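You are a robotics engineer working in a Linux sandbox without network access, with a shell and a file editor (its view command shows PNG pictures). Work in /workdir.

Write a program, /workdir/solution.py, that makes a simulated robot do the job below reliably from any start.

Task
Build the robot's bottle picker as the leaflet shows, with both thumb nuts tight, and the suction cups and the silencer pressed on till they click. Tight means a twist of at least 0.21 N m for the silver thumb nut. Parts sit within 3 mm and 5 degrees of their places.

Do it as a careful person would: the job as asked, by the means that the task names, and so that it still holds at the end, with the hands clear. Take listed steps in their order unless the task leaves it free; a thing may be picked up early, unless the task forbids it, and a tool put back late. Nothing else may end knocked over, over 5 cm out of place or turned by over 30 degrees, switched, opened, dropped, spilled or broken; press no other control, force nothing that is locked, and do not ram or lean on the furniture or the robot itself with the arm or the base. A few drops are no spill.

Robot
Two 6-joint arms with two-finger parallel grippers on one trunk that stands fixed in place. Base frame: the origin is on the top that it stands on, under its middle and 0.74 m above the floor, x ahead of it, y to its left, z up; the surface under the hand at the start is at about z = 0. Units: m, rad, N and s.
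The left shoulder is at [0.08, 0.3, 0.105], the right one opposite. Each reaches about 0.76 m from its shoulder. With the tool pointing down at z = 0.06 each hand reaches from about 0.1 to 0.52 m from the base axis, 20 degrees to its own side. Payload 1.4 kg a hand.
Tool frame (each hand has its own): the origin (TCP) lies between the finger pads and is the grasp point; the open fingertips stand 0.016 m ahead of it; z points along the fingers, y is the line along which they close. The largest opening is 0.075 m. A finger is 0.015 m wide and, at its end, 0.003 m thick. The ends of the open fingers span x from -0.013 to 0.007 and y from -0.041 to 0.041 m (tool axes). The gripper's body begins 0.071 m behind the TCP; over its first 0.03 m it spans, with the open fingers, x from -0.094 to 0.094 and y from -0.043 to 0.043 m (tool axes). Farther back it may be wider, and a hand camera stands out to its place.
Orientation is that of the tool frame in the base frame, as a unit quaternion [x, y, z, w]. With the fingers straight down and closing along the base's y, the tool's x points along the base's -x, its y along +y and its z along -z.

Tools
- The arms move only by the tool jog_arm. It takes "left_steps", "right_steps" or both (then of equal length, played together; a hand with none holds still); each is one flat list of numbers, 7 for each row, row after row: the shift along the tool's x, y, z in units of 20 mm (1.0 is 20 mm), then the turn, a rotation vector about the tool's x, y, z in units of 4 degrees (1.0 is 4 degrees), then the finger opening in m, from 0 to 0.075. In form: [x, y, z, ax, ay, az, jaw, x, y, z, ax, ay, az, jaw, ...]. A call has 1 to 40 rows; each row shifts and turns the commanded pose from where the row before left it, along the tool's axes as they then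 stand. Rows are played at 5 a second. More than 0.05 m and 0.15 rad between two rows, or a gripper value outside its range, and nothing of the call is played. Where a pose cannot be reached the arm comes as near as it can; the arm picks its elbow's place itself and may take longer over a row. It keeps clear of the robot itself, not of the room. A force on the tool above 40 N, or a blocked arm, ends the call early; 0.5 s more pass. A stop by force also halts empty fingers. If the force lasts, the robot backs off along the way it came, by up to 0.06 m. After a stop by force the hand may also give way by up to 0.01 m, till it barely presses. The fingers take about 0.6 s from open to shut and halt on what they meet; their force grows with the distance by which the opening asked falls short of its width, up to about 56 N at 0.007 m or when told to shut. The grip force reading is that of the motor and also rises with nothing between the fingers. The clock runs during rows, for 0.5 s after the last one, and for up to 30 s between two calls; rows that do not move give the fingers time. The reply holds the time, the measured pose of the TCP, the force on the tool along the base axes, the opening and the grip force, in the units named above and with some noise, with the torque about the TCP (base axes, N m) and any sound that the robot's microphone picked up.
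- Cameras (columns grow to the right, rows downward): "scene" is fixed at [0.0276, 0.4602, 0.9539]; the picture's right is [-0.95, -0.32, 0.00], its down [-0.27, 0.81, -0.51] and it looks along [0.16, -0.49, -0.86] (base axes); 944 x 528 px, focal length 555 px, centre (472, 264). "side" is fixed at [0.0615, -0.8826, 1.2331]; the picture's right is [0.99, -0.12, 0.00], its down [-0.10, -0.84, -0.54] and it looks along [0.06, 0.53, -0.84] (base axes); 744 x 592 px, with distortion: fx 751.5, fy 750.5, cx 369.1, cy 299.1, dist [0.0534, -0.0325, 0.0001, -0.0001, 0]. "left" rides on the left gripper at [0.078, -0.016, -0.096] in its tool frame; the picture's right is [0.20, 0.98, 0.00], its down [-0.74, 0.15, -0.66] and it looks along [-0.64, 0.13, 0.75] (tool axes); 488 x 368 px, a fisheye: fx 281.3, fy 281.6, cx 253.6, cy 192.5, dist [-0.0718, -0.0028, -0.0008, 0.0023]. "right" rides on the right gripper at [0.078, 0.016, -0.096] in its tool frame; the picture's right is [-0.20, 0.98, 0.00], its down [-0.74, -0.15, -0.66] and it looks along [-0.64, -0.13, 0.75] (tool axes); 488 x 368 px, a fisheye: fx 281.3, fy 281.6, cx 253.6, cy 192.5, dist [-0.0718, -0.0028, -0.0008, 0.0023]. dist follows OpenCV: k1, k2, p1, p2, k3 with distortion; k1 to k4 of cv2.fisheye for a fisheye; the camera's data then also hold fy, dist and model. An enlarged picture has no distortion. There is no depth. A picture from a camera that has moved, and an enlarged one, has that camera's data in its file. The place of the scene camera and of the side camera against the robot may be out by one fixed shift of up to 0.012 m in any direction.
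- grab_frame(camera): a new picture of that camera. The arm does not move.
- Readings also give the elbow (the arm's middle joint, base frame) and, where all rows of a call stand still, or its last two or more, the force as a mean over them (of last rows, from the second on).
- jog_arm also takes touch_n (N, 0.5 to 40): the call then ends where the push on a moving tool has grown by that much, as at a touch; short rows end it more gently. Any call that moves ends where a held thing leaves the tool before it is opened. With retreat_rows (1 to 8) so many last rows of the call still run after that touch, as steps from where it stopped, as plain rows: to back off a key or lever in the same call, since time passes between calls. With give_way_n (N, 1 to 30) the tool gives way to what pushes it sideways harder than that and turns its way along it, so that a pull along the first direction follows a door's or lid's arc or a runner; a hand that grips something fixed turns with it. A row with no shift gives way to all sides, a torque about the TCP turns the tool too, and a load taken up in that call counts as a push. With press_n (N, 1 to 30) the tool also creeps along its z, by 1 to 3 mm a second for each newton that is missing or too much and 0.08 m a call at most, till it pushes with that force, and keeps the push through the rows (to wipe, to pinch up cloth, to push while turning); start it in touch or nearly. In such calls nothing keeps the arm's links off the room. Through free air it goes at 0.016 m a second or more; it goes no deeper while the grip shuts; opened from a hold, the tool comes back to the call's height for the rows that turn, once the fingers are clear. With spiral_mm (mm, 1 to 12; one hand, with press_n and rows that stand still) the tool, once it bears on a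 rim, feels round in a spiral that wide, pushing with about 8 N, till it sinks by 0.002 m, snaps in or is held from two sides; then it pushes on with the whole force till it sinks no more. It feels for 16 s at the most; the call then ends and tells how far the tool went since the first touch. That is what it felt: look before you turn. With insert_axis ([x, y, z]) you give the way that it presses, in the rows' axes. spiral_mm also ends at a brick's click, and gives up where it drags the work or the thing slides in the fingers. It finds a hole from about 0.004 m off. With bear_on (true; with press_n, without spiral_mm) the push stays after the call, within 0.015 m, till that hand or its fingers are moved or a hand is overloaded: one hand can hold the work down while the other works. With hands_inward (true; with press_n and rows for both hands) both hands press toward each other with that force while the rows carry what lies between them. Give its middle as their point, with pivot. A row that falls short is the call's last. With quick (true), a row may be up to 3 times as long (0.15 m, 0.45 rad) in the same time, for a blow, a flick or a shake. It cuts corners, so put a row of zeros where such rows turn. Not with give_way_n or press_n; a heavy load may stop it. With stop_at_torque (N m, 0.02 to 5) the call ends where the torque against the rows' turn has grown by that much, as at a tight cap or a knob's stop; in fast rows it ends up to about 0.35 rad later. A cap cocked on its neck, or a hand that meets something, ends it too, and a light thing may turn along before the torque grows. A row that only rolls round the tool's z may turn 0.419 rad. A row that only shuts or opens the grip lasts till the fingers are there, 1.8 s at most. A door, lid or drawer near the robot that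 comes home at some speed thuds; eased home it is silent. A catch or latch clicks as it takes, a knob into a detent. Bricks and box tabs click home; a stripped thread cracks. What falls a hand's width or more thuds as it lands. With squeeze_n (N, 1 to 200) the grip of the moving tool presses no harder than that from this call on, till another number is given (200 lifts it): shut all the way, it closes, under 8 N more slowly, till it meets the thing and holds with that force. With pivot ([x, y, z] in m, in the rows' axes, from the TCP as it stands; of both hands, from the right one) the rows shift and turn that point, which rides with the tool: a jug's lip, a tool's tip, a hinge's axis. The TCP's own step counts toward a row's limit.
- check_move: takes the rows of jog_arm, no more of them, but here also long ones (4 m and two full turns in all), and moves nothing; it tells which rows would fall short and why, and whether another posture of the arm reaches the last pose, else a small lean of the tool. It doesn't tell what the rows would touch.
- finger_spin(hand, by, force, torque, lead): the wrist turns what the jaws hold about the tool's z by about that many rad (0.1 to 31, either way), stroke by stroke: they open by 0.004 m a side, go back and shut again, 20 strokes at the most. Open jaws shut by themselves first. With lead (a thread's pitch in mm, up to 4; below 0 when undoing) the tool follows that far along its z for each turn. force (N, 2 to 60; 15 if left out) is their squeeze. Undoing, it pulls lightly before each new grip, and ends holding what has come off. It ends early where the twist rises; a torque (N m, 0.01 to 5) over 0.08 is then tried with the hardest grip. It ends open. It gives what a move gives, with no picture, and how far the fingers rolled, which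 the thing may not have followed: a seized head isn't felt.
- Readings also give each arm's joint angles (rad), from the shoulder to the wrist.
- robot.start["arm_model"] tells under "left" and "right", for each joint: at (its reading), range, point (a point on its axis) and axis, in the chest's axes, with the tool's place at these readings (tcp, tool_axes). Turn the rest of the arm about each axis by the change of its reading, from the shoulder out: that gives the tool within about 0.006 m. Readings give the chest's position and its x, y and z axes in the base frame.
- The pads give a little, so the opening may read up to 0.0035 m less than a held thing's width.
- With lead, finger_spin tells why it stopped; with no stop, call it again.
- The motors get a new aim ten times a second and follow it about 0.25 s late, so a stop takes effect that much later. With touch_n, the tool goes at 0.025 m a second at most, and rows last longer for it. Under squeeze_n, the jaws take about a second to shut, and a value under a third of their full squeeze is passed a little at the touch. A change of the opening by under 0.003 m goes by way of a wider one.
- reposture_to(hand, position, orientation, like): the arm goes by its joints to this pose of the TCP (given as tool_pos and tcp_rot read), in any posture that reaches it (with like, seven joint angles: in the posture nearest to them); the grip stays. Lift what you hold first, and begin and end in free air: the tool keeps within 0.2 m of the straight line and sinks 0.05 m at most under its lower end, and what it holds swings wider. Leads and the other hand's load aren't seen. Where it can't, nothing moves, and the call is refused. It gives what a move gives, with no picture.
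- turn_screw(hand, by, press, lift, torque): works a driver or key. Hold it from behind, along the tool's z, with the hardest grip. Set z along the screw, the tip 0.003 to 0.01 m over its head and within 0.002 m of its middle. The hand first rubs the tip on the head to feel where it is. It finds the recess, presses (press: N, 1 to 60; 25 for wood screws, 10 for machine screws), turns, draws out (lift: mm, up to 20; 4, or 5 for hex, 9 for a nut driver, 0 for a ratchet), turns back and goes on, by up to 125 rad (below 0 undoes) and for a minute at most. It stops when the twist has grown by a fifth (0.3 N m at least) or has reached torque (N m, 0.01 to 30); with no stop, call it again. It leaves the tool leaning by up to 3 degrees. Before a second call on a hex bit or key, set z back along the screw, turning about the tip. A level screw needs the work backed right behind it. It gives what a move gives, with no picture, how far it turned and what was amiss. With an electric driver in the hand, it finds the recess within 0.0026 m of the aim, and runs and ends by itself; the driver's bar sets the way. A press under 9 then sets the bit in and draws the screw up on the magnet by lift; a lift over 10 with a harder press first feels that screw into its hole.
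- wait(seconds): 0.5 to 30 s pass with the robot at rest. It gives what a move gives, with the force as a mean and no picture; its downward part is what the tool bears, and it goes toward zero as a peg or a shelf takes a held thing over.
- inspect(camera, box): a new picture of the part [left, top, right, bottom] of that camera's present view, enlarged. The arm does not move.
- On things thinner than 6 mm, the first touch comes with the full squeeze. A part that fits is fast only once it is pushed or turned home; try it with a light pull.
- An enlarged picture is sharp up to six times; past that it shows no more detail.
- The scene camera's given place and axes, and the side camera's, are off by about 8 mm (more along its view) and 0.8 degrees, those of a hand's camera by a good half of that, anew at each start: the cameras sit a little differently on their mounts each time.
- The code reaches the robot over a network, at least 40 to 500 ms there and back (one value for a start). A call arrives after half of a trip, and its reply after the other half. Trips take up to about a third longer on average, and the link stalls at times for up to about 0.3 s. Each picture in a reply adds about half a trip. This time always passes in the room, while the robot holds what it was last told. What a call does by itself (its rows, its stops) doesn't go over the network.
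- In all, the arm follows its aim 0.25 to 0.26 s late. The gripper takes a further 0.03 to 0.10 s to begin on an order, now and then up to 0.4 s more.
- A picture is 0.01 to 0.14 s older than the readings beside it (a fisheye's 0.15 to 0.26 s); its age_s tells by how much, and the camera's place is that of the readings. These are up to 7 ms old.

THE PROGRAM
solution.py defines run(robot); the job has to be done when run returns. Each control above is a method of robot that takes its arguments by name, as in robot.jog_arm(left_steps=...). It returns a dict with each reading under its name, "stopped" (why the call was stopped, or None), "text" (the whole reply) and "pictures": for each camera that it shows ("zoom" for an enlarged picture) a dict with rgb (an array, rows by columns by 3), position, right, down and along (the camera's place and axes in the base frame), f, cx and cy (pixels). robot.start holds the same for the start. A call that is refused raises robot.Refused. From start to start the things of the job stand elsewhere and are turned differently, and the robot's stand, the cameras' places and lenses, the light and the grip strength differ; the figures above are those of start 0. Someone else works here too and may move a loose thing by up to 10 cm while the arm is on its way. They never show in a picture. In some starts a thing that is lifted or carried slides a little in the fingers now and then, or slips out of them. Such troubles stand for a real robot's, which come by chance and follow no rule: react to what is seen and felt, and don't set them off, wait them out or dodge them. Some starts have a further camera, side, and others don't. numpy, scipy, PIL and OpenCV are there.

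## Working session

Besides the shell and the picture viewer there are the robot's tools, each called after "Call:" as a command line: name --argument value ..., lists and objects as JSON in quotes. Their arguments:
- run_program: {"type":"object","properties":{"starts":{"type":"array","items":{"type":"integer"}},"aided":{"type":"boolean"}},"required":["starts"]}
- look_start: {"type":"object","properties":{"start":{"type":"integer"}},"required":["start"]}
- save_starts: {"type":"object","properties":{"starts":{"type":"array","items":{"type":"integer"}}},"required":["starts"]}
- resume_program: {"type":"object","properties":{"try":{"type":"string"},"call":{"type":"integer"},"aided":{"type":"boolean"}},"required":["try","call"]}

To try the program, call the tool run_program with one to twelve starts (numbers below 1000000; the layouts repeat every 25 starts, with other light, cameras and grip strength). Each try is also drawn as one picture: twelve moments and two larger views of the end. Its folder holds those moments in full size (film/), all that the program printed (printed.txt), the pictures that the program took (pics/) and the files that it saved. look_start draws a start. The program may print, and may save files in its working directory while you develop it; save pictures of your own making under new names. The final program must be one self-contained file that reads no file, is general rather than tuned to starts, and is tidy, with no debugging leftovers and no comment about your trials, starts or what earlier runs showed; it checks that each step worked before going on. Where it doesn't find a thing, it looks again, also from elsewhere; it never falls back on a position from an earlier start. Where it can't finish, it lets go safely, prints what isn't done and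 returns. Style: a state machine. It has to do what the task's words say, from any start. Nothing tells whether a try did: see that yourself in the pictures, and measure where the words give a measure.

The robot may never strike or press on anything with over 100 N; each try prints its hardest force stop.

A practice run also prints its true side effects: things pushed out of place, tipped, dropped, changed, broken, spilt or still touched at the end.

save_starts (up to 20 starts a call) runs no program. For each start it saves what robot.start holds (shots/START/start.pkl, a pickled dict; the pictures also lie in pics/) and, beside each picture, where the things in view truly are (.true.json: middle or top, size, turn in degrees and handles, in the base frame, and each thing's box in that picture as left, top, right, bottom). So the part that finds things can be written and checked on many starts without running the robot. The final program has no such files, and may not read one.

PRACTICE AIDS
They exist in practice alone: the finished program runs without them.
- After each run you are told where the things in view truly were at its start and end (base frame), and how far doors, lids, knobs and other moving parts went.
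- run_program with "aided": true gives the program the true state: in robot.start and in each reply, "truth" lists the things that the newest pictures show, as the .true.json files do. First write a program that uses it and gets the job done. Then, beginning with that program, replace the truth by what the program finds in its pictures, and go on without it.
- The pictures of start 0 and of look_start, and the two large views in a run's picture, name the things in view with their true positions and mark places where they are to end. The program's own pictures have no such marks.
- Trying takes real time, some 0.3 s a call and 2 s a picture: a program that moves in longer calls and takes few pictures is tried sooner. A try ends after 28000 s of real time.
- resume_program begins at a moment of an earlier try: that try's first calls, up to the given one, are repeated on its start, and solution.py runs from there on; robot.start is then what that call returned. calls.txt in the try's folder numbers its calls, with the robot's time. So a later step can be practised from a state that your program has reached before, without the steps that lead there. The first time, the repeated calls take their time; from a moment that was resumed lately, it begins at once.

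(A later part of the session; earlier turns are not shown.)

```bash
cd /workdir && cat src/d_hand.py
```

```text
# ---------------------------------------------------------------------------------------------- arms
# Joint angles are base yaw, shoulder, elbow, wrist pitch, wrist tilt and roll; all zero with the upper
# arm upright, the forearm level and the fingers down.

FINGERS_DOWN = np.diag([-1.0, 1.0, -1.0])
LINKS = np.array([(20, 0, 0), (0, 0, 264), (245, 0, 60), (0, 0, -74), (0, 0, 0), (-44, 0, -166.3)]) * MM
JOINTS = ((rot_z, 2), (rot_y, 1), (rot_y, 1), (rot_y, 1), (rot_x, 0), (rot_z, 2))
JOINT_LOW = np.array([-2.55, -1.52, -1.05, -3.09, -1.52, -2.05])
JOINT_HIGH = np.array([2.55, 2.05, 1.47, -0.035, 1.52, 2.05])
LINK_WEIGHTS = np.array([0, 8, 9, 7, 0, 8])
WIDE_OPEN, EMPTY = 0.075, 0.004
GUARDED_FOOT = box((-40, 40), (-105, 105), (-105, -40))


class Trouble(Exception):
    """A step did not work out."""


def tool_pose(position, yaw=0.0, lean=0.0):
    """Fingers down with the camera behind; a positive lean tips them forward, away from the camera."""
    return pose(rot_z(yaw) @ rot_y(-lean) @ FINGERS_DOWN, position)


def arm_chain(angles):
    """The tool pose, the joint positions (and the TCP) and the joint axes, from the shoulder's base."""
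    R, points, axes = np.eye(3), [np.zeros(3)], []
    for (rotation, axis), link, angle in zip(JOINTS, LINKS, angles):
        axes.append(R[:, axis])
        R = R @ rotation(angle)
        points.append(points[-1] + R @ link)
    return pose(R @ FINGERS_DOWN, points[-1]), np.array(points), np.array(axes)


def arm_angles(T):
    """Inverse of arm_chain. A pose that is too far away gives an elbow beyond its limit."""
    R = T[:3, :3] @ FINGERS_DOWN
    wrist = T[:3, 3] - R @ LINKS[5]
    yaw = np.arctan2(wrist[1], wrist[0])
    M = rot_z(-yaw) @ R
    pitch = np.arctan2(M[0, 2], M[2, 2])
    out = np.hypot(wrist[0], wrist[1]) - LINKS[0, 0] - LINKS[3, 2] * np.sin(pitch)
    high = wrist[2] - LINKS[3, 2] * np.cos(pitch)
    span, upper, fore = np.hypot(out, high), LINKS[1, 2], np.hypot(LINKS[2, 0], LINKS[2, 2])
    at_shoulder = np.arccos(min(1, (upper ** 2 + span ** 2 - fore ** 2) / (2 * upper * span)))
    at_elbow = np.arccos(min(1, max(-1, (upper ** 2 + fore ** 2 - span ** 2) / (2 * upper * fore))))
    shoulder = np.arctan2(out, high) - at_shoulder
    elbow = np.pi - at_elbow - np.arctan2(LINKS[2, 0], LINKS[2, 2])
    return np.array([yaw, shoulder, elbow, pitch - shoulder - elbow,
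                     np.arctan2(-M[1, 2], np.hypot(M[1, 0], M[1, 1])), np.arctan2(M[1, 0], M[1, 1])])


def gravity_torques(angles):
    _, points, axes = arm_chain(angles)
    moments = np.cumsum((LINK_WEIGHTS[:, None] * (points[:-1] + points[1:]) / 2)[::-1], 0)[::-1]
    levers = moments - np.cumsum(LINK_WEIGHTS[::-1])[::-1, None] * points[:-1]
    return levers[:, 0] * axes[:, 1] - levers[:, 1] * axes[:, 0]


class ArmModel:
    """Maps an arm's readings to where its hand truly is, learnt from what its camera sees.

    Parameters: joint offsets (6), twist of the base (6), twist of the camera mount (6), joint sag (6).
    At its home angles the TCP is where it is read, which gives the place of the arm's real `foot`.
    """
    SIGMA = np.r_[0.02, 0.02, 0.03, 0.07, 0.05, 0.05, 0.012, 0.012, 0.02, 0.02, 0.02, 0.01,
                  [0.007] * 3, [0.006] * 3, 1e-6, 0.001, 0.002, 0.005, 0.005, 1e-6]
    SAG = np.array([0, 0.0008, 0.0025, 0.009, 0.004, 0])

    def __init__(self, base, mount, home):
        self.first_base, self.first_mount, self.home, self.foot = base, mount, home, base
        self.sightings, self.mount_sightings = [], []
        self.spread = np.diag(self.SIGMA)
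        self.use(np.zeros(len(self.SIGMA)))

    def use(self, x):
        self.x, self.offsets, self.sag = x, x[:6], self.SAG + x[18:]
        self.base, self.mount = self.first_base @ twist(x[6:12]), self.first_mount @ twist(x[12:18])

    def true_angles(self, angles):
        return angles + self.offsets + self.sag * gravity_torques(angles)

    def tool(self, angles):
        return self.base @ arm_chain(self.true_angles(angles))[0]

    def angles(self, T):
        true = arm_angles(inverse(self.base) @ T)
        return true - self.offsets - self.sag * gravity_torques(true - self.offsets)

    def margin(self, T):
        """How far the tightest joint is from its limit at a pose, both as read and in truth."""
        angles = np.array([arm_angles(inverse(self.base) @ T) - self.offsets, arm_angles(inverse(self.foot) @ T)])
        return min((angles - JOINT_LOW).min(), (JOINT_HIGH - angles).min())

    @staticmethod
    def weights(information, turn, move):
        covariance = np.linalg.inv(information + np.eye(6)) + np.diag([turn ** 2] * 3 + [move ** 2] * 3)
        return np.linalg.cholesky(np.linalg.inv(covariance)).T

    def add_sighting(self, angles, camera, information):
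        self.sightings.append((angles, gravity_torques(angles), inverse(camera),
                               self.weights(information, 0.002, 0.5 * MM)))

    def add_mount(self, mount, information):
        self.mount_sightings.append((inverse(mount), self.weights(information, 0.002, 0.3 * MM)))

    def misfits(self):
        return [weights @ untwist(camera @ self.base @ arm_chain(angles + self.offsets + self.sag * load)[0]
                                  @ self.mount) for angles, load, camera, weights in self.sightings]

    def solve(self):
        def residuals(x):
            self.use(x)
            seen = [r / (1 + r @ r / 25) ** 0.35 for r in self.misfits()]
            mounts = [weights @ untwist(mount @ self.mount) for mount, weights in self.mount_sightings]
            return np.concatenate([x / self.SIGMA] + seen + mounts)

        solution = least_squares(residuals, self.x, x_scale=self.SIGMA, max_nfev=12, ftol=1e-3)
        self.spread = np.linalg.cholesky(np.linalg.inv(solution.jac.T @ solution.jac)).T
        self.use(solution.x)
        level = levelled(self.base)[:3, :3]
        x, y, _ = self.tool(self.home)[:3, 3] - level @ arm_chain(self.home)[0][:3, 3]
        self.foot = pose(level, (x, y, self.first_base[2, 3]))

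    def doubt(self, angles):
        """The likely error of the camera's direction and of its place at these readings."""
        x, camera, errors = self.x, inverse(self.tool(angles) @ self.mount), []
        for change in self.spread:
            self.use(x + 0.01 * change)
            errors.append(untwist(camera @ self.tool(angles) @ self.mount) / 0.01)
        self.use(x)
        errors = norm(np.transpose(errors))
        return errors[:3].max(), errors[3:].max()


class Hand:
    """One arm with its gripper and camera. All poses that it takes and gives are true ones."""

    def __init__(self, link, name, base):
        self.link, self.name = link, name
        self.side = 1 if name == "left" else -1
        joints = np.array(link.robot.start["arm_model"][name]["point"])
        self.root = shift(*(np.r_[joints[0, :2], joints[1, 2]] + link.reading["chest position"]).round(3))
        self.lens = View(link.robot.start["pictures"][name])
        self.model = ArmModel(base @ self.root, inverse(self.read_pose) @ self.lens.given, self.angles)
        self.aim, self.jaw, self.trim = self.read_pose, WIDE_OPEN, np.eye(4)
        self.other, self.held, self.hold = None, None, None
        self.failed_poses = []

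    def read(self, key):
        return np.array(self.link.reading[f"{self.name}_{key}"])

    @property
    def read_pose(self):
        return pose(Rotation.from_quat(self.read("tcp_rot")).as_matrix(), self.read("tool_pos"))

    @property
    def angles(self):
        return arm_angles(inverse(self.root) @ self.read_pose)

    @property
    def T(self):
        """The tool's pose: the arm model, trimmed by the last sight of the fixture from nearby."""
        return self.trim @ self.model.tool(self.angles)

    @property
    def goal(self):
        return self.trim @ self.model.tool(arm_angles(inverse(self.root) @ self.aim))

    @property
    def opening(self):
        return float(self.read("width"))

    def aims(self, path, step):
        """The poses, as the robot reads them, that lead from the present aim along a path in small steps."""
        aims = [self.aim]
        for T in path:
            start, goal = aims[-1], self.root @ arm_chain(self.model.angles(inverse(self.trim) @ T))[0]
            whole = untwist(inverse(start) @ goal)
            count = int(max(norm(whole[:3]) / 0.145, norm(whole[3:]) / step)) + 1
            aims += [blend(start, goal, (k + 1) / count) for k in range(count)]
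        return aims

    def move(self, *path, jaw=None, step=0.03, rest=0, watch=True, **options):
        """Plays a path, then `rest` still rows. Returns why it was stopped, or an empty string."""
        self.jaw = self.jaw if jaw is None else float(np.clip(jaw, 0, WIDE_OPEN))
        aims, stopped = self.aims(path, step), ""
        aims += aims[-1:] * rest
        while len(aims) > 1 and not stopped:
            stopped, aims = self.play(aims[:41], options), aims[40:]
        if watch and self.held and ("left the tool" in stopped or self.opening < EMPTY):
            raise Trouble(f"the {self.held.shape.name} slipped out of the {self.name} hand")
        return stopped

    def play(self, aims, options):
        """Sends one call's rows, and keeps track of the pose that the robot is told to hold after it."""
        changes = [untwist(inverse(a) @ b) for a, b in zip(aims, aims[1:])]
        steps = [float(v) for x in changes for v in (*(x[3:] / 0.02), *(x[:3] / (4 * DEG)), self.jaw)]
        reply = self.link.call("jog_arm", **{self.name + "_steps": steps}, **options)
        stopped, reached, self.aim = reply["stopped"] or "", self.read_pose, aims[-1]
        if "measured one" in stopped:
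            self.aim = reached
        elif "press_n" in options:
            self.aim = pose(self.aim[:3, :3], reached[:3, 3])
        elif "row's line" in stopped:
            self.aim = min((blend(a, b, t) for a, b in zip(aims, aims[1:]) for t in np.linspace(0, 1, 13)),
                           key=lambda T: norm(untwist(inverse(reached) @ T) * (0.1, 0.1, 0.1, 1, 1, 1)))
        elif stopped or "out of reach" in reply["text"]:
            self.halt()
            return stopped or "out of reach"
        return stopped

    def halt(self):
        """Makes the pose that the hand has got to the one that it is told to hold."""
        self.aim = self.read_pose
        with contextlib.suppress(Trouble):
            self.link.call("reposture_to", hand=self.name, position=self.read("tool_pos").tolist(),
                           orientation=self.read("tcp_rot").tolist(), like=self.read("joint angles").tolist())

    def miss(self, T):
        """How far the tool, or the part in it, is from where a pose puts it; height counts less."""
        points = apply(self.hold, self.held.shape.points) if self.held else np.zeros((1, 3))
        return norm((apply(self.T, points) - apply(T, points)) * (1, 1, 0.5)).max()

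    def settle(self, T, tolerance, tries=4):
        """Closes in on a pose in free air, against the friction of the joints."""
        for _ in range(tries):
            if self.miss(T) > tolerance:
                self.aim = self.read_pose
                self.move(T, step=0.008, rest=2)
                dbg("settle", (self.T - T)[:3, 3] / MM, self.miss(T) / MM)

    def feel(self, T, direction=-UP, beyond=0.0, touch=6):
        """Goes to a pose, or a little beyond it, till it touches. Returns by how much it stayed short."""
        short = np.inf
        for _ in range(5):
            stopped = self.move(shift(*direction * beyond) @ T, step=0.004, rest=1, touch_n=touch)
            before, short = short, (T - self.T)[:3, 3] @ direction
            dbg("feel", (self.T - T)[:3, 3] / MM, self.read("force"))
            if not stopped or short < 2.5 * MM or short > before - 1.5 * MM:
                break
        return short

    def resync(self, share=0.3):
        """In free air the hand rests near its aim: draws the reckoned aim towards the reading."""
        self.aim = blend(self.aim, self.read_pose, share)

    def look(self, point=None, span=None):
        """A picture of the hand camera: the whole view, or `span` metres round a point enlarged."""
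        self.lens.T = self.T @ self.model.mount
        view = self.link.picture(self.name, self.lens, point, span)
        view.T = self.lens.T
        return view

    def solids(self):
        """The gripper, as it hides things from its own camera."""
        T = self.T
        return [solid.at(T) for solid in gripper_solids(self.opening)]

    def limbs(self, T):
        """Upper arm, forearm, wrist and wrist motor at a tool pose: both ends and the radius of each."""
        _, points, axes = arm_chain(arm_angles(inverse(self.model.foot) @ T))
        shoulder, elbow, wrist, knuckle = apply(self.model.foot, points[1:5])
        across = self.model.foot[:3, :3] @ axes[4]
        return [(shoulder, elbow, 0.05), (elbow, wrist, 0.05), (wrist, knuckle, 0.045),
                (knuckle - 0.04 * across, knuckle + 0.09 * across, 0.038)]

    def body(self, T=None):
        """The whole arm, as it stands in the way of the other one."""
        T = self.T if T is None else T
        solids = [solid.at(T) for solid in gripper_solids(self.opening) + BODY_SOLIDS]
        if self.held:
            solids += [solid.at(T @ self.hold) for solid in self.held.shape.solids]
        return solids + [rod(*limb) for limb in self.limbs(T)]

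    def skin(self, T, tool_points):
        """Points on the tool and on the wrist at a tool pose."""
        return np.vstack([apply(T, tool_points)] + [rims(*limb) for limb in self.limbs(T)[2:]])

    def elbow_room(self, T, tool_points):
        """How far the tool stays from this arm's own foot and upper arm, which the robot guards."""
        local = inverse(self.model.foot) @ T
        if norm(local[:2, 3]) > 0.27:
            return 0.03
        points, (shoulder, elbow) = apply(local, tool_points), arm_chain(arm_angles(local))[1][1:3]
        along = np.clip((points - shoulder) @ (elbow - shoulder) / norm(elbow - shoulder) ** 2, 0, 1)
        from_arm = norm(points - shoulder - along[:, None] * (elbow - shoulder)).min() - 0.043
        return min(from_arm, GUARDED_FOOT.distance(points).min())

    def misgiving(self, T):
        """A cost for poses like those at which something has gone wrong."""
        changes = [untwist(inverse(T) @ failed) for failed in self.failed_poses if norm((T - failed)[:3, 3]) < 0.025]
        return sum(3.0 if norm(change[:3]) < 0.2 else 0.6 for change in changes)


class Link:
    """The connection to the robot: keeps the newest readings, and notes a click that is heard."""

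    def __init__(self, robot):
        self.robot, self.reading, self.clicked = robot, robot.start, False

    def call(self, name, **arguments):
        try:
            reply = getattr(self.robot, name)(**arguments)
        except self.robot.Refused as refusal:
            raise Trouble(f"{name} was refused: {refusal}") from refusal
        if "left_tool_pos" in reply:
            self.reading = reply
        self.clicked |= any(line.startswith("heard") and ("snap" in line or "click" in line)
                            for line in reply["text"].splitlines())
        return reply

    def picture(self, camera, lens=None, point=None, span=None):
        if point is None:
            return View(self.call("grab_frame", camera=camera)["pictures"][camera])
        half = np.minimum(lens.scale(point) * span / 2, lens.size / 2 - 1)
        middle = np.clip(lens.pixels(point), half, lens.size - half)
        corners = [int(round(v)) for v in (*(middle - half), *(middle + half))]
        return View(self.call("inspect", camera=camera, box=corners)["pictures"]["zoom"])
```

```bash
cd /workdir && cat src/e_world.py
```

```text
# ----------------------------------------------------------------------------------- the table's state

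class Part:
    """A loose, held or fitted part and where it is believed to be."""

    def __init__(self, shape, T):
        self.shape, self.state, self.tries = shape, "loose", 0
        self.put(T)

    def put(self, T):
        self.T, self.solids = T, [solid.at(T) for solid in self.shape.solids]
        self.middle = apply(T, UP * self.shape.height / 2)
        self.upright, self.top = T[2, 2] > UPRIGHT, max(solid.high[2] for solid in self.solids)
        self.floor = self.middle[2] - self.shape.resting(T) if self.shape in SMALL_PARTS else 0.0


class Site:
    """Where a part belongs, in mm. It first meets its mate `entry` above that."""

    def __init__(self, shape, x, y, z, entry):
        self.shape, self.T, self.entry = shape, shift(x * MM, y * MM, z * MM), entry * MM
        self.name, self.fast, self.done = f"{shape.name} at y = {y} mm", False, False

    def holds(self, P, up_to):
        """Whether a part at pose P is in this site, no higher than `up_to` above its seat."""
        x, y, z = (P - self.T)[:3, 3]
        return np.hypot(x, y) < 3 * MM and -4 * MM < z < up_to and angle_between(P[:3, 2], UP) < 5 * DEG


class World:
    """Everything that stands on the table, and the leaflet's steps."""

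    def __init__(self):
        self.leaflet = Part(LEAFLET, LEAFLET_REST)
        self.keeper = Part(KEEPER, KEEPER_REST)
        self.parts, self.fixed, self.plates = [self.keeper, self.leaflet], FIXTURE_SOLIDS, []
        self.sites = ([Site(STEM, 0, y, 32, 13) for y in HOLES] + [Site(KEEPER, 0, 0, 49, 37.3)]
                      + [Site(NUT, 0, y, 57, 8.5) for y in STUDS] + [Site(SILENCER, PORT, 0, 34.3, 10.7)]
                      + [Site(CUP, 0, y, 77.3, 9) for y in HOLES])

    def add_robot(self, left_foot, right_foot):
        """Enters the feet of the arms and the mast that stands between them."""
        feet = levelled(left_foot), levelled(right_foot)
        base = blend(*feet, 0.5) @ shift(x=-0.06)
        mast = [rod((0, 0, 0), (0, 0, 0.09), 0.054), rod((0, 0, 0.05), (-0.16, 0, 0.55), 0.035)]
        self.plates = [box((-38, 38), (-102, 102), (0, 5)).at(foot) for foot in feet]
        self.fixed = (FIXTURE_SOLIDS + self.plates + [solid.at(base) for solid in mast]
                      + [rod((0, 0, 0), (0, 0, 0.09), 0.048).at(foot) for foot in feet])

    def open_sites(self):
        """The sites of the leaflet's present step that are still empty."""
        sites = [site for site in self.sites if not site.done]
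        return [site for site in sites if site.shape is sites[0].shape]

    def loose(self, shapes):
        return [part for part in self.parts if part.shape in shapes and part.state == "loose"]

    def missing(self):
        return [shape for shape, count in SMALL_PARTS.items() if sum(p.shape is shape for p in self.parts) < count]

    def enter(self, part):
        """Notes a small part that was seen; it takes the place of whatever was believed to be there."""
        for old in self.loose(SMALL_PARTS):
            if norm((old.middle - part.middle)[:2]) < 0.021:
                self.parts.remove(old)
        self.parts.append(part)

    @staticmethod
    def supposing(part, place, question):
        """The answer to a question if a part stood at another place."""
        T = part.T
        part.put(place)
        answer = question()
        part.put(T)
        return answer

    def solids(self, but=None):
        return self.fixed + [solid for part in self.parts if part is not but and part.state != "held"
                             for solid in part.solids]

    def decks(self):
        """The solids on whose top a part may have come to rest."""
        return [TABLE] + FIXTURE_DECKS + self.plates + self.keeper.solids

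    def landmarks(self, eye, screens=()):
        """Visible edges of what stands in a known place."""
        edges = fixture_edges(eye)
        tables = [edges[~hidden(edges[:, :3], eye, [*screens, *self.solids()])]]
        for part in self.parts:
            if part.state == "fitted" or part.T is KEEPER_REST:
                tables.append(place_edges(part.T, seen_edges(part.shape, part.T, eye, [*screens, *self.solids(part)])))
        return np.vstack(tables)


# ------------------------------------------------------------------------------------ moving and looking

def ease(hand, T, margin=0.04):
    """T, leaning away from the shoulder as little as it takes to be within reach."""
    out = T[:2, 3] - hand.model.foot[:2, 3]
    axis = unit(np.array([out[1], -out[0], 0]))
    for lean in np.arange(0, 70, 2) * DEG:
        leaning = turned(T, rot_exp(axis * lean))
        if hand.model.margin(leaning) > margin:
            return leaning
    return None


def sweep(hand, A, B, height):
    """Poses from A up to a height, round the shoulder and down to B, as three legs; None if out of reach."""
    centre = hand.model.foot[:3, 3] * (1, 1, 0)

    def polar(T):
        x, y, z = T[:3, 3] - centre
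        bearing = np.arctan2(y, x)
        tilt = swing(UP, rot_z(-bearing) @ -T[:3, 2])
        level = tilt.T @ rot_z(-bearing) @ T[:3, :3] @ FINGERS_DOWN
        return np.array([bearing, np.hypot(x, y), z, *rot_log(tilt)[:2], np.arctan2(level[1, 0], level[0, 0])])

    def cartesian(p):
        return pose(rot_z(p[0]) @ rot_exp([p[3], p[4], 0]) @ rot_z(p[5]) @ FINGERS_DOWN,
                    centre + rot_z(p[0]) @ (p[1], 0, p[2]))

    def leg(*corners):
        points = [corners[0]]
        for a, b in zip(corners, corners[1:]):
            d = b - a
            count = max(norm(d[:3] * (max(a[1], b[1]), 1, 1.5)) / 0.04, norm([d[3], d[4], d[0] + d[5]]) / 0.13)
            points += list(np.linspace(a, b, int(count + 1.999))[1:])
        return [ease(hand, cartesian(point), margin) for point in points]

    margin = min(0.04, hand.model.margin(A), hand.model.margin(B)) - 0.005
    corners = np.repeat([polar(A), polar(B)], 3, 0)
    corners[1:5, 2] = np.maximum(corners[1:5, 2], height)
    if abs(corners[0, 5] - corners[5, 5]) > 0.5:
        corners[2:4, 1] = np.maximum(corners[2:4, 1], 0.18)
    legs = leg(*corners[:2]), leg(*corners[1:5]), leg(*corners[4:])
    return None if any(T is None for poses in legs for T in poses) else legs


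def travel(world, hand, goal, jaw=None, rest=2):
    """Moves a hand, with what it holds, over everything on the table to a pose."""
    hand.trim, T = np.eye(4), ease(hand, goal, 0.03)
    solids, points = world.solids() + hand.other.body(), gripper_points(hand.opening)
    if hand.held:
        points = np.vstack([points, apply(hand.hold, hand.held.shape.points)])
    wide = points if jaw is None else np.vstack([points, fingers_points(jaw)])

    def room(leg, tool_points, floor=0.0):
        skins = [hand.skin(P, tool_points) for P in leg + [blend(a, b, 0.5) for a, b in zip(leg, leg[1:])]]
        return min(min(clearance(skin, solids), skin[:, 2].min() - floor) for skin in skins)

    def give_up(reason):
        hand.failed_poses.append(goal)
        raise Trouble(f"the {hand.name} hand did not get through: {reason}")

    start, ways = hand.goal, []
    for height in np.arange(0.18 if hand.misgiving(goal) > 2 else 0.09, 0.32, 0.015):
        legs = T is not None and sweep(hand, start, T, height)
        if legs:
            spare = min(room(legs[0], points) - min(room([start], points) - 3 * MM, 6 * MM),
                        room(legs[1], wide, STEM.height) - 0.018,
                        room(legs[2], wide) - min(room([T], wide) - 3 * MM, 6 * MM))
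            ways.append((spare, legs))
            if spare >= 0:
                break
    spare, legs = max(ways, key=lambda way: way[0], default=(-1, None))
    if spare < -5 * MM:
        give_up("there is no free way")
    rise, onward = legs[0][1:], legs[1][1:] + legs[2][1:] or [T]
    if room([start], wide, STEM.height) < min(room([start], points), 0.01) and jaw is not None:
        stopped = hand.move(*rise) or hand.move(*onward, jaw=jaw, step=0.048, rest=rest)
    else:
        stopped = hand.move(*rise, *onward, jaw=jaw, step=0.048, rest=rest)
    if stopped or norm((hand.T - T)[:3, 3]) > 0.02:
        give_up(stopped or "it stayed short")
    hand.resync()


def park(world, hand):
    yaw = hand.side * 1.45
    T = tool_pose(hand.model.foot[:3, 3] * (1, 1, 0) + rot_z(yaw) @ (0.26, 0, 0.15), yaw)
    if norm((hand.T - T)[:3, 3]) > 0.04:
        travel(world, hand, T, rest=0)


def sight(world, hand, point=None, span=None):
    """Takes a picture and, where it shows enough of the fixture, fixes the hand's place by that."""
    hand.trim, model = np.eye(4), hand.model
    view, screens = hand.look(point, span), hand.solids()
    if hand.held:
        screens += [solid.at(hand.T @ hand.hold) for solid in hand.held.shape.solids]
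    guess, (turn, move) = view.T, model.doubt(hand.angles)
    fit = locate_camera(view, lambda eye: world.landmarks(eye, screens), turn + 0.003, move + MM)
    dbg("sight", hand.name, fit.count, fit.support, untwist(inverse(guess) @ view.T) / MM)
    if fit.count > 45 and fit.support > 0.6:
        model.add_sighting(hand.angles, view.T, fit.information)
        model.solve()
        hand.trim = view.T @ inverse(hand.T @ model.mount)
    else:
        view.T = guess
    keep("view", T=view.T, edges=world.landmarks(view.eye, screens))
    return view


def calibrate(world, hand):
    """Teaches the arm model: first the camera against the fingers, then the arm against the fixture."""
    model = hand.model
    for jaw in (0.06, 0.02):
        hand.move(jaw=jaw, rest=4)
        view, outline = hand.look(apply(hand.T, (0, 0, -0.01)), 0.1), finger_edges(hand.opening)
        view.T = model.first_mount
        fit = locate_camera(view, lambda eye: outline, 0.007, 0.006)
        dbg("mount", fit.count, fit.support, untwist(inverse(model.first_mount) @ view.T) / MM)
        if fit.support > 0.6:
            model.add_mount(view.T, fit.information)
    model.solve()
    marks, posts = world.landmarks(UP)[:, :3], []
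    for x, y, z, roll in itertools.product((-0.17, -0.1, -0.03), np.arange(-0.3, 0.41, 0.05), (0.12, 0.15), (-1, 0, 1)):
        T = tool_pose((x, y, z), np.arctan2(y - model.base[1, 3], x - model.base[0, 3]) + 1.1 * roll)
        if (model.margin(T) > 0.03 and not hand.misgiving(T)
                and clearance(hand.skin(T, gripper_points(0.02)), world.solids()) > 0.025):
            hand.lens.T = T @ model.mount
            pixels = hand.lens.pixels(marks)
            posts.append(((hand.lens.inside(pixels, 25) & (pixels[:, 1] < hand.lens.centre[1])).sum(), T))
    posts = [T for count, T in sorted(posts, key=lambda post: -post[0]) if count > 0.4 * max(p[0] for p in posts)]
    angles, chosen = np.array([model.angles(T) for T in posts]) * (2, 1, 1, 1, 1, 0.5), [0]
    for _ in range(5):
        chosen.append(norm(angles[:, None] - angles[chosen]).min(1).argmax())
    for k in [0] + sorted(chosen[1:], key=lambda k: angles[k, 5]):
        travel(world, hand, ease(hand, posts[k], 0.04 if model.sightings else 0.2))
        sight(world, hand)
    dbg("model", model.x / MM)
    if len(model.sightings) < 3:
        raise Trouble(f"the {hand.name} camera does not find the fixture")


def lookouts(world, hand, places, offset):
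    """Poses from which a hand can look over the table, each with the places that it sees from there."""
    solids = world.solids() + hand.other.body()
    for bearing, out, roll in itertools.product(np.arange(-80 + offset, 131, 20) * DEG * hand.side,
                                                (0.2, 0.3, 0.38), (-1.4, 0, 1.4)):
        position = hand.model.foot[:3, 3] * (1, 1, 0) + rot_z(bearing) @ (out, 0, 0.16)
        T = ease(hand, tool_pose(position, bearing + roll))
        if T is not None and not hand.misgiving(T) and clearance(hand.skin(T, gripper_points(WIDE_OPEN)), solids) > 0.025:
            lens = hand.lens
            lens.T = T @ hand.model.mount
            seen = lens.inside(lens.pixels(places), 25) & (norm(places - lens.eye) < SIGHT_RANGE - 0.03)
            seen[seen] = ~hidden(places[seen], lens.eye, solids + [FIST.at(T)])
            yield hand, T, seen


def observe(world, hand, least, dismissed):
    """Enlarges whatever stands out in a hand's view, and enters the parts among it."""
    view, screens, tried = sight(world, hand), hand.solids() + hand.other.body(), []
    while world.missing():
        solids = world.solids() + screens
        point = next((p for p in spot(view, solids, world.decks(), world.landmarks(view.eye), least)
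                      if all(norm(p - q) > 0.025 for q in tried) and sum(norm(p - q) < 0.02 for q in dismissed) < 2), None)
        if point is None:
            break
        tried.append(point)
        find = identify(hand.look(point, 0.12), point, solids, point[2] - SPOT_HEIGHT, 0.028)
        if find.shape and find.match > find.shape.least_match:
            world.enter(Part(find.shape, find.T))
        else:
            dismissed.append(point)


def measure_hold(hand, view):
    """Finds from the hand's own picture how the part sits in its fingers. Tells whether it was seen there."""
    shape, tool, screens = hand.held.shape, hand.T, hand.solids()

    def fitted(hold, turn, searches):
        T = tool @ hold
        for search in searches:
            T = locate_part(view, shape, T, (*turn, 0.003, 0.001, 0.003), screens, search, tool[:3, :3])[0]
        return match(view, shape, T, screens), T

    loose = (0.02, 0.1, 0.02)
    score, T = fitted(hand.hold, (0.004, 0.004, 0.02), [0.004])
    results = [(score + 0.03, T), fitted(hand.hold, loose, [0.004, 0])]
    if max(score for score, _ in results) < shape.least_match + 0.08:
        results += [fitted(shift(*slid * -tool[2, :3]) @ pose(rot_y(tilt * DEG)) @ hand.hold, loose, [0.008, 0])
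                    for slid in (0, 0.007, 0.014) for tilt in (-20, -12, -5, 0, 5, 12, 20)]
    score, T = max(results, key=lambda result: result[0])
    dbg("hold", shape.name, np.array([r[0] for r in results[:2]]), score, untwist(inverse(tool) @ T @ inverse(hand.hold)) / MM)
    keep("part", T=view.T, P=T, shape=shape.name, score=score, kind="hold")
    if score > 0.7 * shape.least_match:
        hand.hold = inverse(tool) @ T
    return score > 0.7 * shape.least_match


def look_at(world, hand, part):
    """Brings a loose part up to date with what a hand sees in its place. Tells whether a part is there."""
    solids = hand.solids() + world.solids(part)
    if part.shape is KEEPER:
        view = sight(world, hand)
        T = locate_part(view, KEEPER, part.T, (0.01, 0.01, 0.02, 0.01, 0.01, 0.003), solids, 0.012)[0]
        find = Find(0, match(view, KEEPER, T, solids), KEEPER, T)
        dbg("keeper", find.match, untwist(inverse(part.T) @ T) / MM)
        keep("part", T=view.T, P=T, shape=KEEPER.name, score=find.match, kind="keeper")
    else:
        find = identify(hand.look(part.middle, 0.11), part.middle, solids, part.floor, 0.02)
    if not find.shape or find.match < find.shape.least_match * (0.8 if find.shape is part.shape else 1):
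        return False
    part.shape = find.shape
    part.put(find.T)
    if part.shape is not KEEPER:
        world.enter(part)
    return True


def look_at_site(world, hand, site, part):
    """The pose in which a hand sees the part in or on its site, or None."""
    view = sight(world, hand) if site.shape is KEEPER else sight(world, hand, part.middle, 0.12)
    solids, results = hand.solids() + world.solids(part), []
    for rise in (0, 0.6 * site.entry):
        T = locate_part(view, site.shape, shift(z=rise) @ site.T, (0.02, 0.02, 0.002, MM, MM, 0.004), solids, 0.004)[0]
        results.append((match(view, site.shape, T, solids) - 0.03 * (rise > 0), T))
    score, T = max(results, key=lambda result: result[0])
    dbg("check", site.name, score, untwist(inverse(site.T) @ T) / MM)
    keep("part", T=view.T, P=T, shape=site.shape.name, score=score, kind="check")
    return T if score > 0.8 * site.shape.least_match else None


def align_on(hand, shape, P, search):
    """Trims a hand's pose so that it sees the part, which the other hand holds, at P."""
    middle = UP * shape.height / 2
    view, screens = hand.look(apply(P, middle), 0.07 + 2 * search), hand.solids() + hand.other.solids()
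    seen = locate_part(view, shape, P, (0.02, 0.02, 0.02, 0.008, 0.008, 0.008), screens, search)[0]
    offset = shift(*(apply(P, middle) - apply(seen, middle)))
    hand.trim, view.T = offset @ hand.trim, offset @ view.T
    score = match(view, shape, offset @ seen, hand.solids() + hand.other.solids())
    dbg("offer", offset[:3, 3] / MM, score)
    keep("part", T=view.T, P=offset @ seen, shape=shape.name, score=score, kind="offer")
    if score < 0.7 * shape.least_match:
        raise Trouble(f"the {hand.name} camera does not find the {shape.name} in the other hand")


def close_on(hand, part, P, grip):
    """Shuts a hand on a part at pose P; the pads draw it to their middle."""
    hand.move(jaw=0, rest=3)
    dbg("shut", hand.opening / MM, hand.read("force"))
    if not -5 * MM < hand.opening - grip.width < 3 * MM:
        hand.move(jaw=grip.width + OPEN_TO_TAKE, rest=3)
        raise Trouble(f"the {hand.name} hand did not get the {part.shape.name}")
    hold = inverse(hand.T) @ P
    contact = apply(hold, UP * grip.z)
    hand.hold = shift(y=-contact[1]) @ turned(hold, swing(hold[:3, 2], hold[:3, 2] * (1, 0, 1)), contact)
    hand.held, part.state = part, "held"
```

```bash
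cd /workdir && cat src/f_plan.py
```

```text
# ------------------------------------------------------------------------------------------ planning
# Costs are in rough units of risk: one is about that of setting a part down and taking it up again.

Grasp = namedtuple("Grasp", "cost hand part T grip")
Route = namedtuple("Route", "cost state T aim")
ALL_ROUND = np.arange(0, 360, 15) * DEG
OPEN_TO_TAKE, OPEN_TO_LEAVE = 0.016, 0.01
STAND_OFF = 0.06


def cheapest(options):
    return min((option for option in options if option), key=lambda option: option[0], default=None)


def rate(hand, T, opening, solids, rise, roll=0.0):
    """The cost of working at a tool pose, together with that pose; None if it is out of reach or too tight."""
    margin, misgiving = min(hand.model.margin(T), hand.model.margin(shift(z=rise) @ T)), hand.misgiving(T)
    if margin < 0.04 or misgiving > 6.5:
        return None
    points = gripper_points(opening)
    skin = hand.skin(T, points)
    gap = min(clearance(skin, solids), skin[2 * len(FINGER_POINTS):, 2].min() - 4 * MM, hand.elbow_room(T, points))
    if gap < 0:
        return None
    turned_by = abs(hand.model.angles(T)[5] - roll)
    return 2 * np.exp(-gap / 0.007) + 0.5 * np.exp(-margin / 0.12) + 0.06 * turned_by + misgiving, T


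def grasps(world, hand, part):
    """The good ways for a hand to take a part, the straightest first."""
    shape, solids = part.shape, world.solids(part)
    grip = shape.grip if part.upright or shape is KEEPER else shape.low_grip
    axis, contact = part.T[:3, 1 if shape is KEEPER else 2], apply(part.T, UP * grip.z)
    along = np.arctan2(axis[1], axis[0])
    tips = fingers_points(grip.width + OPEN_TO_TAKE)
    for lean in np.array([0, 15, -15, 25, -25, 35]) * DEG:
        for yaws in [ALL_ROUND] if abs(axis[2]) > UPRIGHT else [[along], [along + np.pi]]:
            options = []
            for yaw, shallower in itertools.product(yaws, (0, 0.004)):
                T = tool_pose(contact, yaw, lean) @ shift(z=-min(grip.ahead + shallower, 0.012))
                T[2, 3] += max(0, part.floor - apply(T, tips)[:, 2].min())
                rated = rate(hand, T, grip.width + OPEN_TO_TAKE, solids, 0.025)
                options.append(rated and Grasp(rated[0] + 2.5 * abs(lean) + 300 * shallower, hand, part, T, grip))
            if any(options):
                yield cheapest(options)


def followed(grasp, before):
    """The tool pose of a grasp after its part has moved a little from a pose; None if that is too far."""
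    after, k = grasp.part.T, 1 if grasp.part.shape is KEEPER else 2
    old, new = (apply(P, UP * grasp.grip.z) for P in (before, after))
    turn = np.eye(3) if abs(before[2, k]) > UPRIGHT else swing(before[:3, k] * (1, 1, 0), after[:3, k] * (1, 1, 0))
    T = shift(*(new - old)) @ turned(grasp.T, turn, old)
    near = norm(new - old) < 0.012 and angle_between(before[:3, k], after[:3, k]) < 15 * DEG
    return T if near and grasp.hand.model.margin(T) > 0.02 else None


def placing(world, hand, part, hold, place, rise):
    """The cost and the tool pose with which a hand best puts a part, held so, at a place."""
    solids, opening = world.solids(part), part.shape.grip.width + OPEN_TO_LEAVE
    return cheapest(rate(hand, place @ pose(rot_z(yaw)) @ inverse(hold), opening, solids, rise,
                         1.2 if part.shape is NUT else 0.0)
                    for yaw in ((0, np.pi) if part.shape is KEEPER else ALL_ROUND))


def slant(hold):
    """The angle between the fingers and the axis of the part in them."""
    return angle_between(hold[:3, 2], -UP)


def route_to_site(world, hand, part, hold):
    if slant(hold) > (6 if part.shape is NUT else 40) * DEG:
        return None
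    placings = [(placing(world, hand, part, hold, site.T, site.entry + 0.005), site) for site in world.open_sites()]
    return cheapest(Route(rated[0] - hand.side * site.T[1, 3], "align", rated[1], site)
                    for rated, site in placings if rated)


def free_spots(world, part, hands):
    """Roomy places on the table in easy reach of all the hands, the best first."""
    spots = TABLE.top(0.02, 0.1)
    stretch = np.max([abs(norm((spots - hand.model.foot[:3, 3])[:, :2]) - 0.3) for hand in hands], 0)
    spots, stretch = spots[stretch < 0.17], stretch[stretch < 0.17]
    room = np.min([solid.distance(spots + z * UP) for solid in world.solids(part) for z in (0.002, 0.02)], 0)
    cost = 2 * np.exp(-(room - part.shape.radius) / 0.02) + (stretch / 0.2) ** 2
    return [shift(*spots[k]) for k in np.argsort(cost)[:25] if room[k] > part.shape.radius + 0.008]


def laying(world, hand, part):
    """The cost and the tool pose with which a hand best puts down what it holds, as it sits in the fingers."""
    if part.shape is KEEPER:
        return placing(world, hand, part, hand.hold, KEEPER_REST, 0.02)
    lowest = np.vstack([apply(hand.hold, part.shape.points), FINGER_POINTS])[:, 2].max()
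    offset = shift(-apply(hand.hold, UP * part.shape.height / 2)[0], 0, -lowest)
    return cheapest(rate(hand, tool_pose(place[:3, 3], yaw) @ offset, hand.opening + OPEN_TO_LEAVE, world.solids(), 0.02)
                    for place in free_spots(world, part, [hand])[:5] for yaw in ALL_ROUND)


def route_to_table(world, hand, part, hold):
    """Where to stand a part so that one of the hands can take it on to a site."""
    if slant(hold) > 45 * DEG or part.shape is KEEPER:
        return None
    for taker in (hand, hand.other):
        if any(norm((site.T - taker.model.foot)[:2, 3]) < norm((site.T - taker.other.model.foot)[:2, 3]) + 0.03
               for site in world.open_sites()):
            for place in free_spots(world, part, (hand, taker)):
                rated = placing(world, hand, part, hold, place, 0.015)
                if rated and world.supposing(part, place, lambda: best_grasp(world, taker, part, route_to_site)):
                    return Route(rated[0] + 1, "set_down", rated[1], place)
    return None


def route_to_other_hand(world, giver, part, hold):
    """Where to hold a part up so that the other hand can take it by its top."""
    if part.shape is KEEPER:
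        return None
    taker, shape, solids = giver.other, part.shape, world.solids(part)
    fingers = gripper_points(shape.grip.width + OPEN_TO_TAKE)
    top = UP * (shape.grip.z + shape.grip.ahead + 0.15 * shape.height)
    takes = [tool_pose(top, yaw + np.arctan2(hold[1, 1], hold[1, 0])) for yaw in ALL_ROUND]
    takes = [(clearance(apply(hold @ take, fingers), gripper_solids(shape.low_grip.width) + BODY_SOLIDS), take)
             for take in takes]
    between, options = (giver.model.foot[:3, 3] + taker.model.foot[:3, 3]) / 2 * (1, 1, 0), []
    for y, z, yaw, lean in itertools.product((-0.07, 0, 0.07), (0.17, 0.24), ALL_ROUND[::2], np.arange(-45, 91, 15) * DEG):
        A = tool_pose(between + (0.19, y, z), yaw, lean)
        margin = min(giver.model.margin(A), giver.model.margin(A @ shift(z=-STAND_OFF)))
        for gap, take in takes:
            if margin > 0.1 and gap > 1.5 * MM:
                B = A @ hold @ take
                least = min(margin, taker.model.margin(B), taker.model.margin(B @ shift(z=-STAND_OFF)))
                if least > 0.1:
                    cost = 2 + 2 * np.exp(-gap / 0.007) + np.exp(-least / 0.2) + 0.3 * max(A[2, 2], B[2, 2])
                    options.append(Route(cost + giver.misgiving(A), "hand_over", A, take))
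    for route in sorted(options, key=lambda route: route.cost):
        A, B = route.T, route.T @ hold @ route.aim
        skins = [hand.skin(T @ shift(z=-back), fingers) for hand, T in ((giver, A), (taker, B)) for back in (0, STAND_OFF)]
        if (all(clearance(skin, solids) > 0.025 and skin[:, 2].min() > STEM.height + 0.02 for skin in skins)
                and clearance(taker.skin(B, BODY_POINTS), giver.body(A)) > 0.012):
            return route
    return None


ROUTES = (route_to_site, route_to_table, route_to_other_hand)


def best_grasp(world, hand, part, route_to):
    """The best of a hand's grasps of a part after which that kind of route is open; its cost includes the route's."""
    for grasp in sorted(grasps(world, hand, part), key=lambda grasp: grasp.cost):
        route = route_to(world, hand, part, inverse(grasp.T) @ part.T)
        if route:
            return grasp._replace(cost=grasp.cost + route.cost)
    return None


def next_grasp(world, hands, parts, busy):
    """Which of the parts to take next, and how. The hand that is busy already is favoured."""
    for route_to in ROUTES:
        options = [grasp for part in parts for hand in hands if (grasp := best_grasp(world, hand, part, route_to))]
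        if options:
            return min(options, key=lambda g: g.cost - 0.4 * (g.hand is busy) - g.hand.side * g.part.middle[1])
    return None
```

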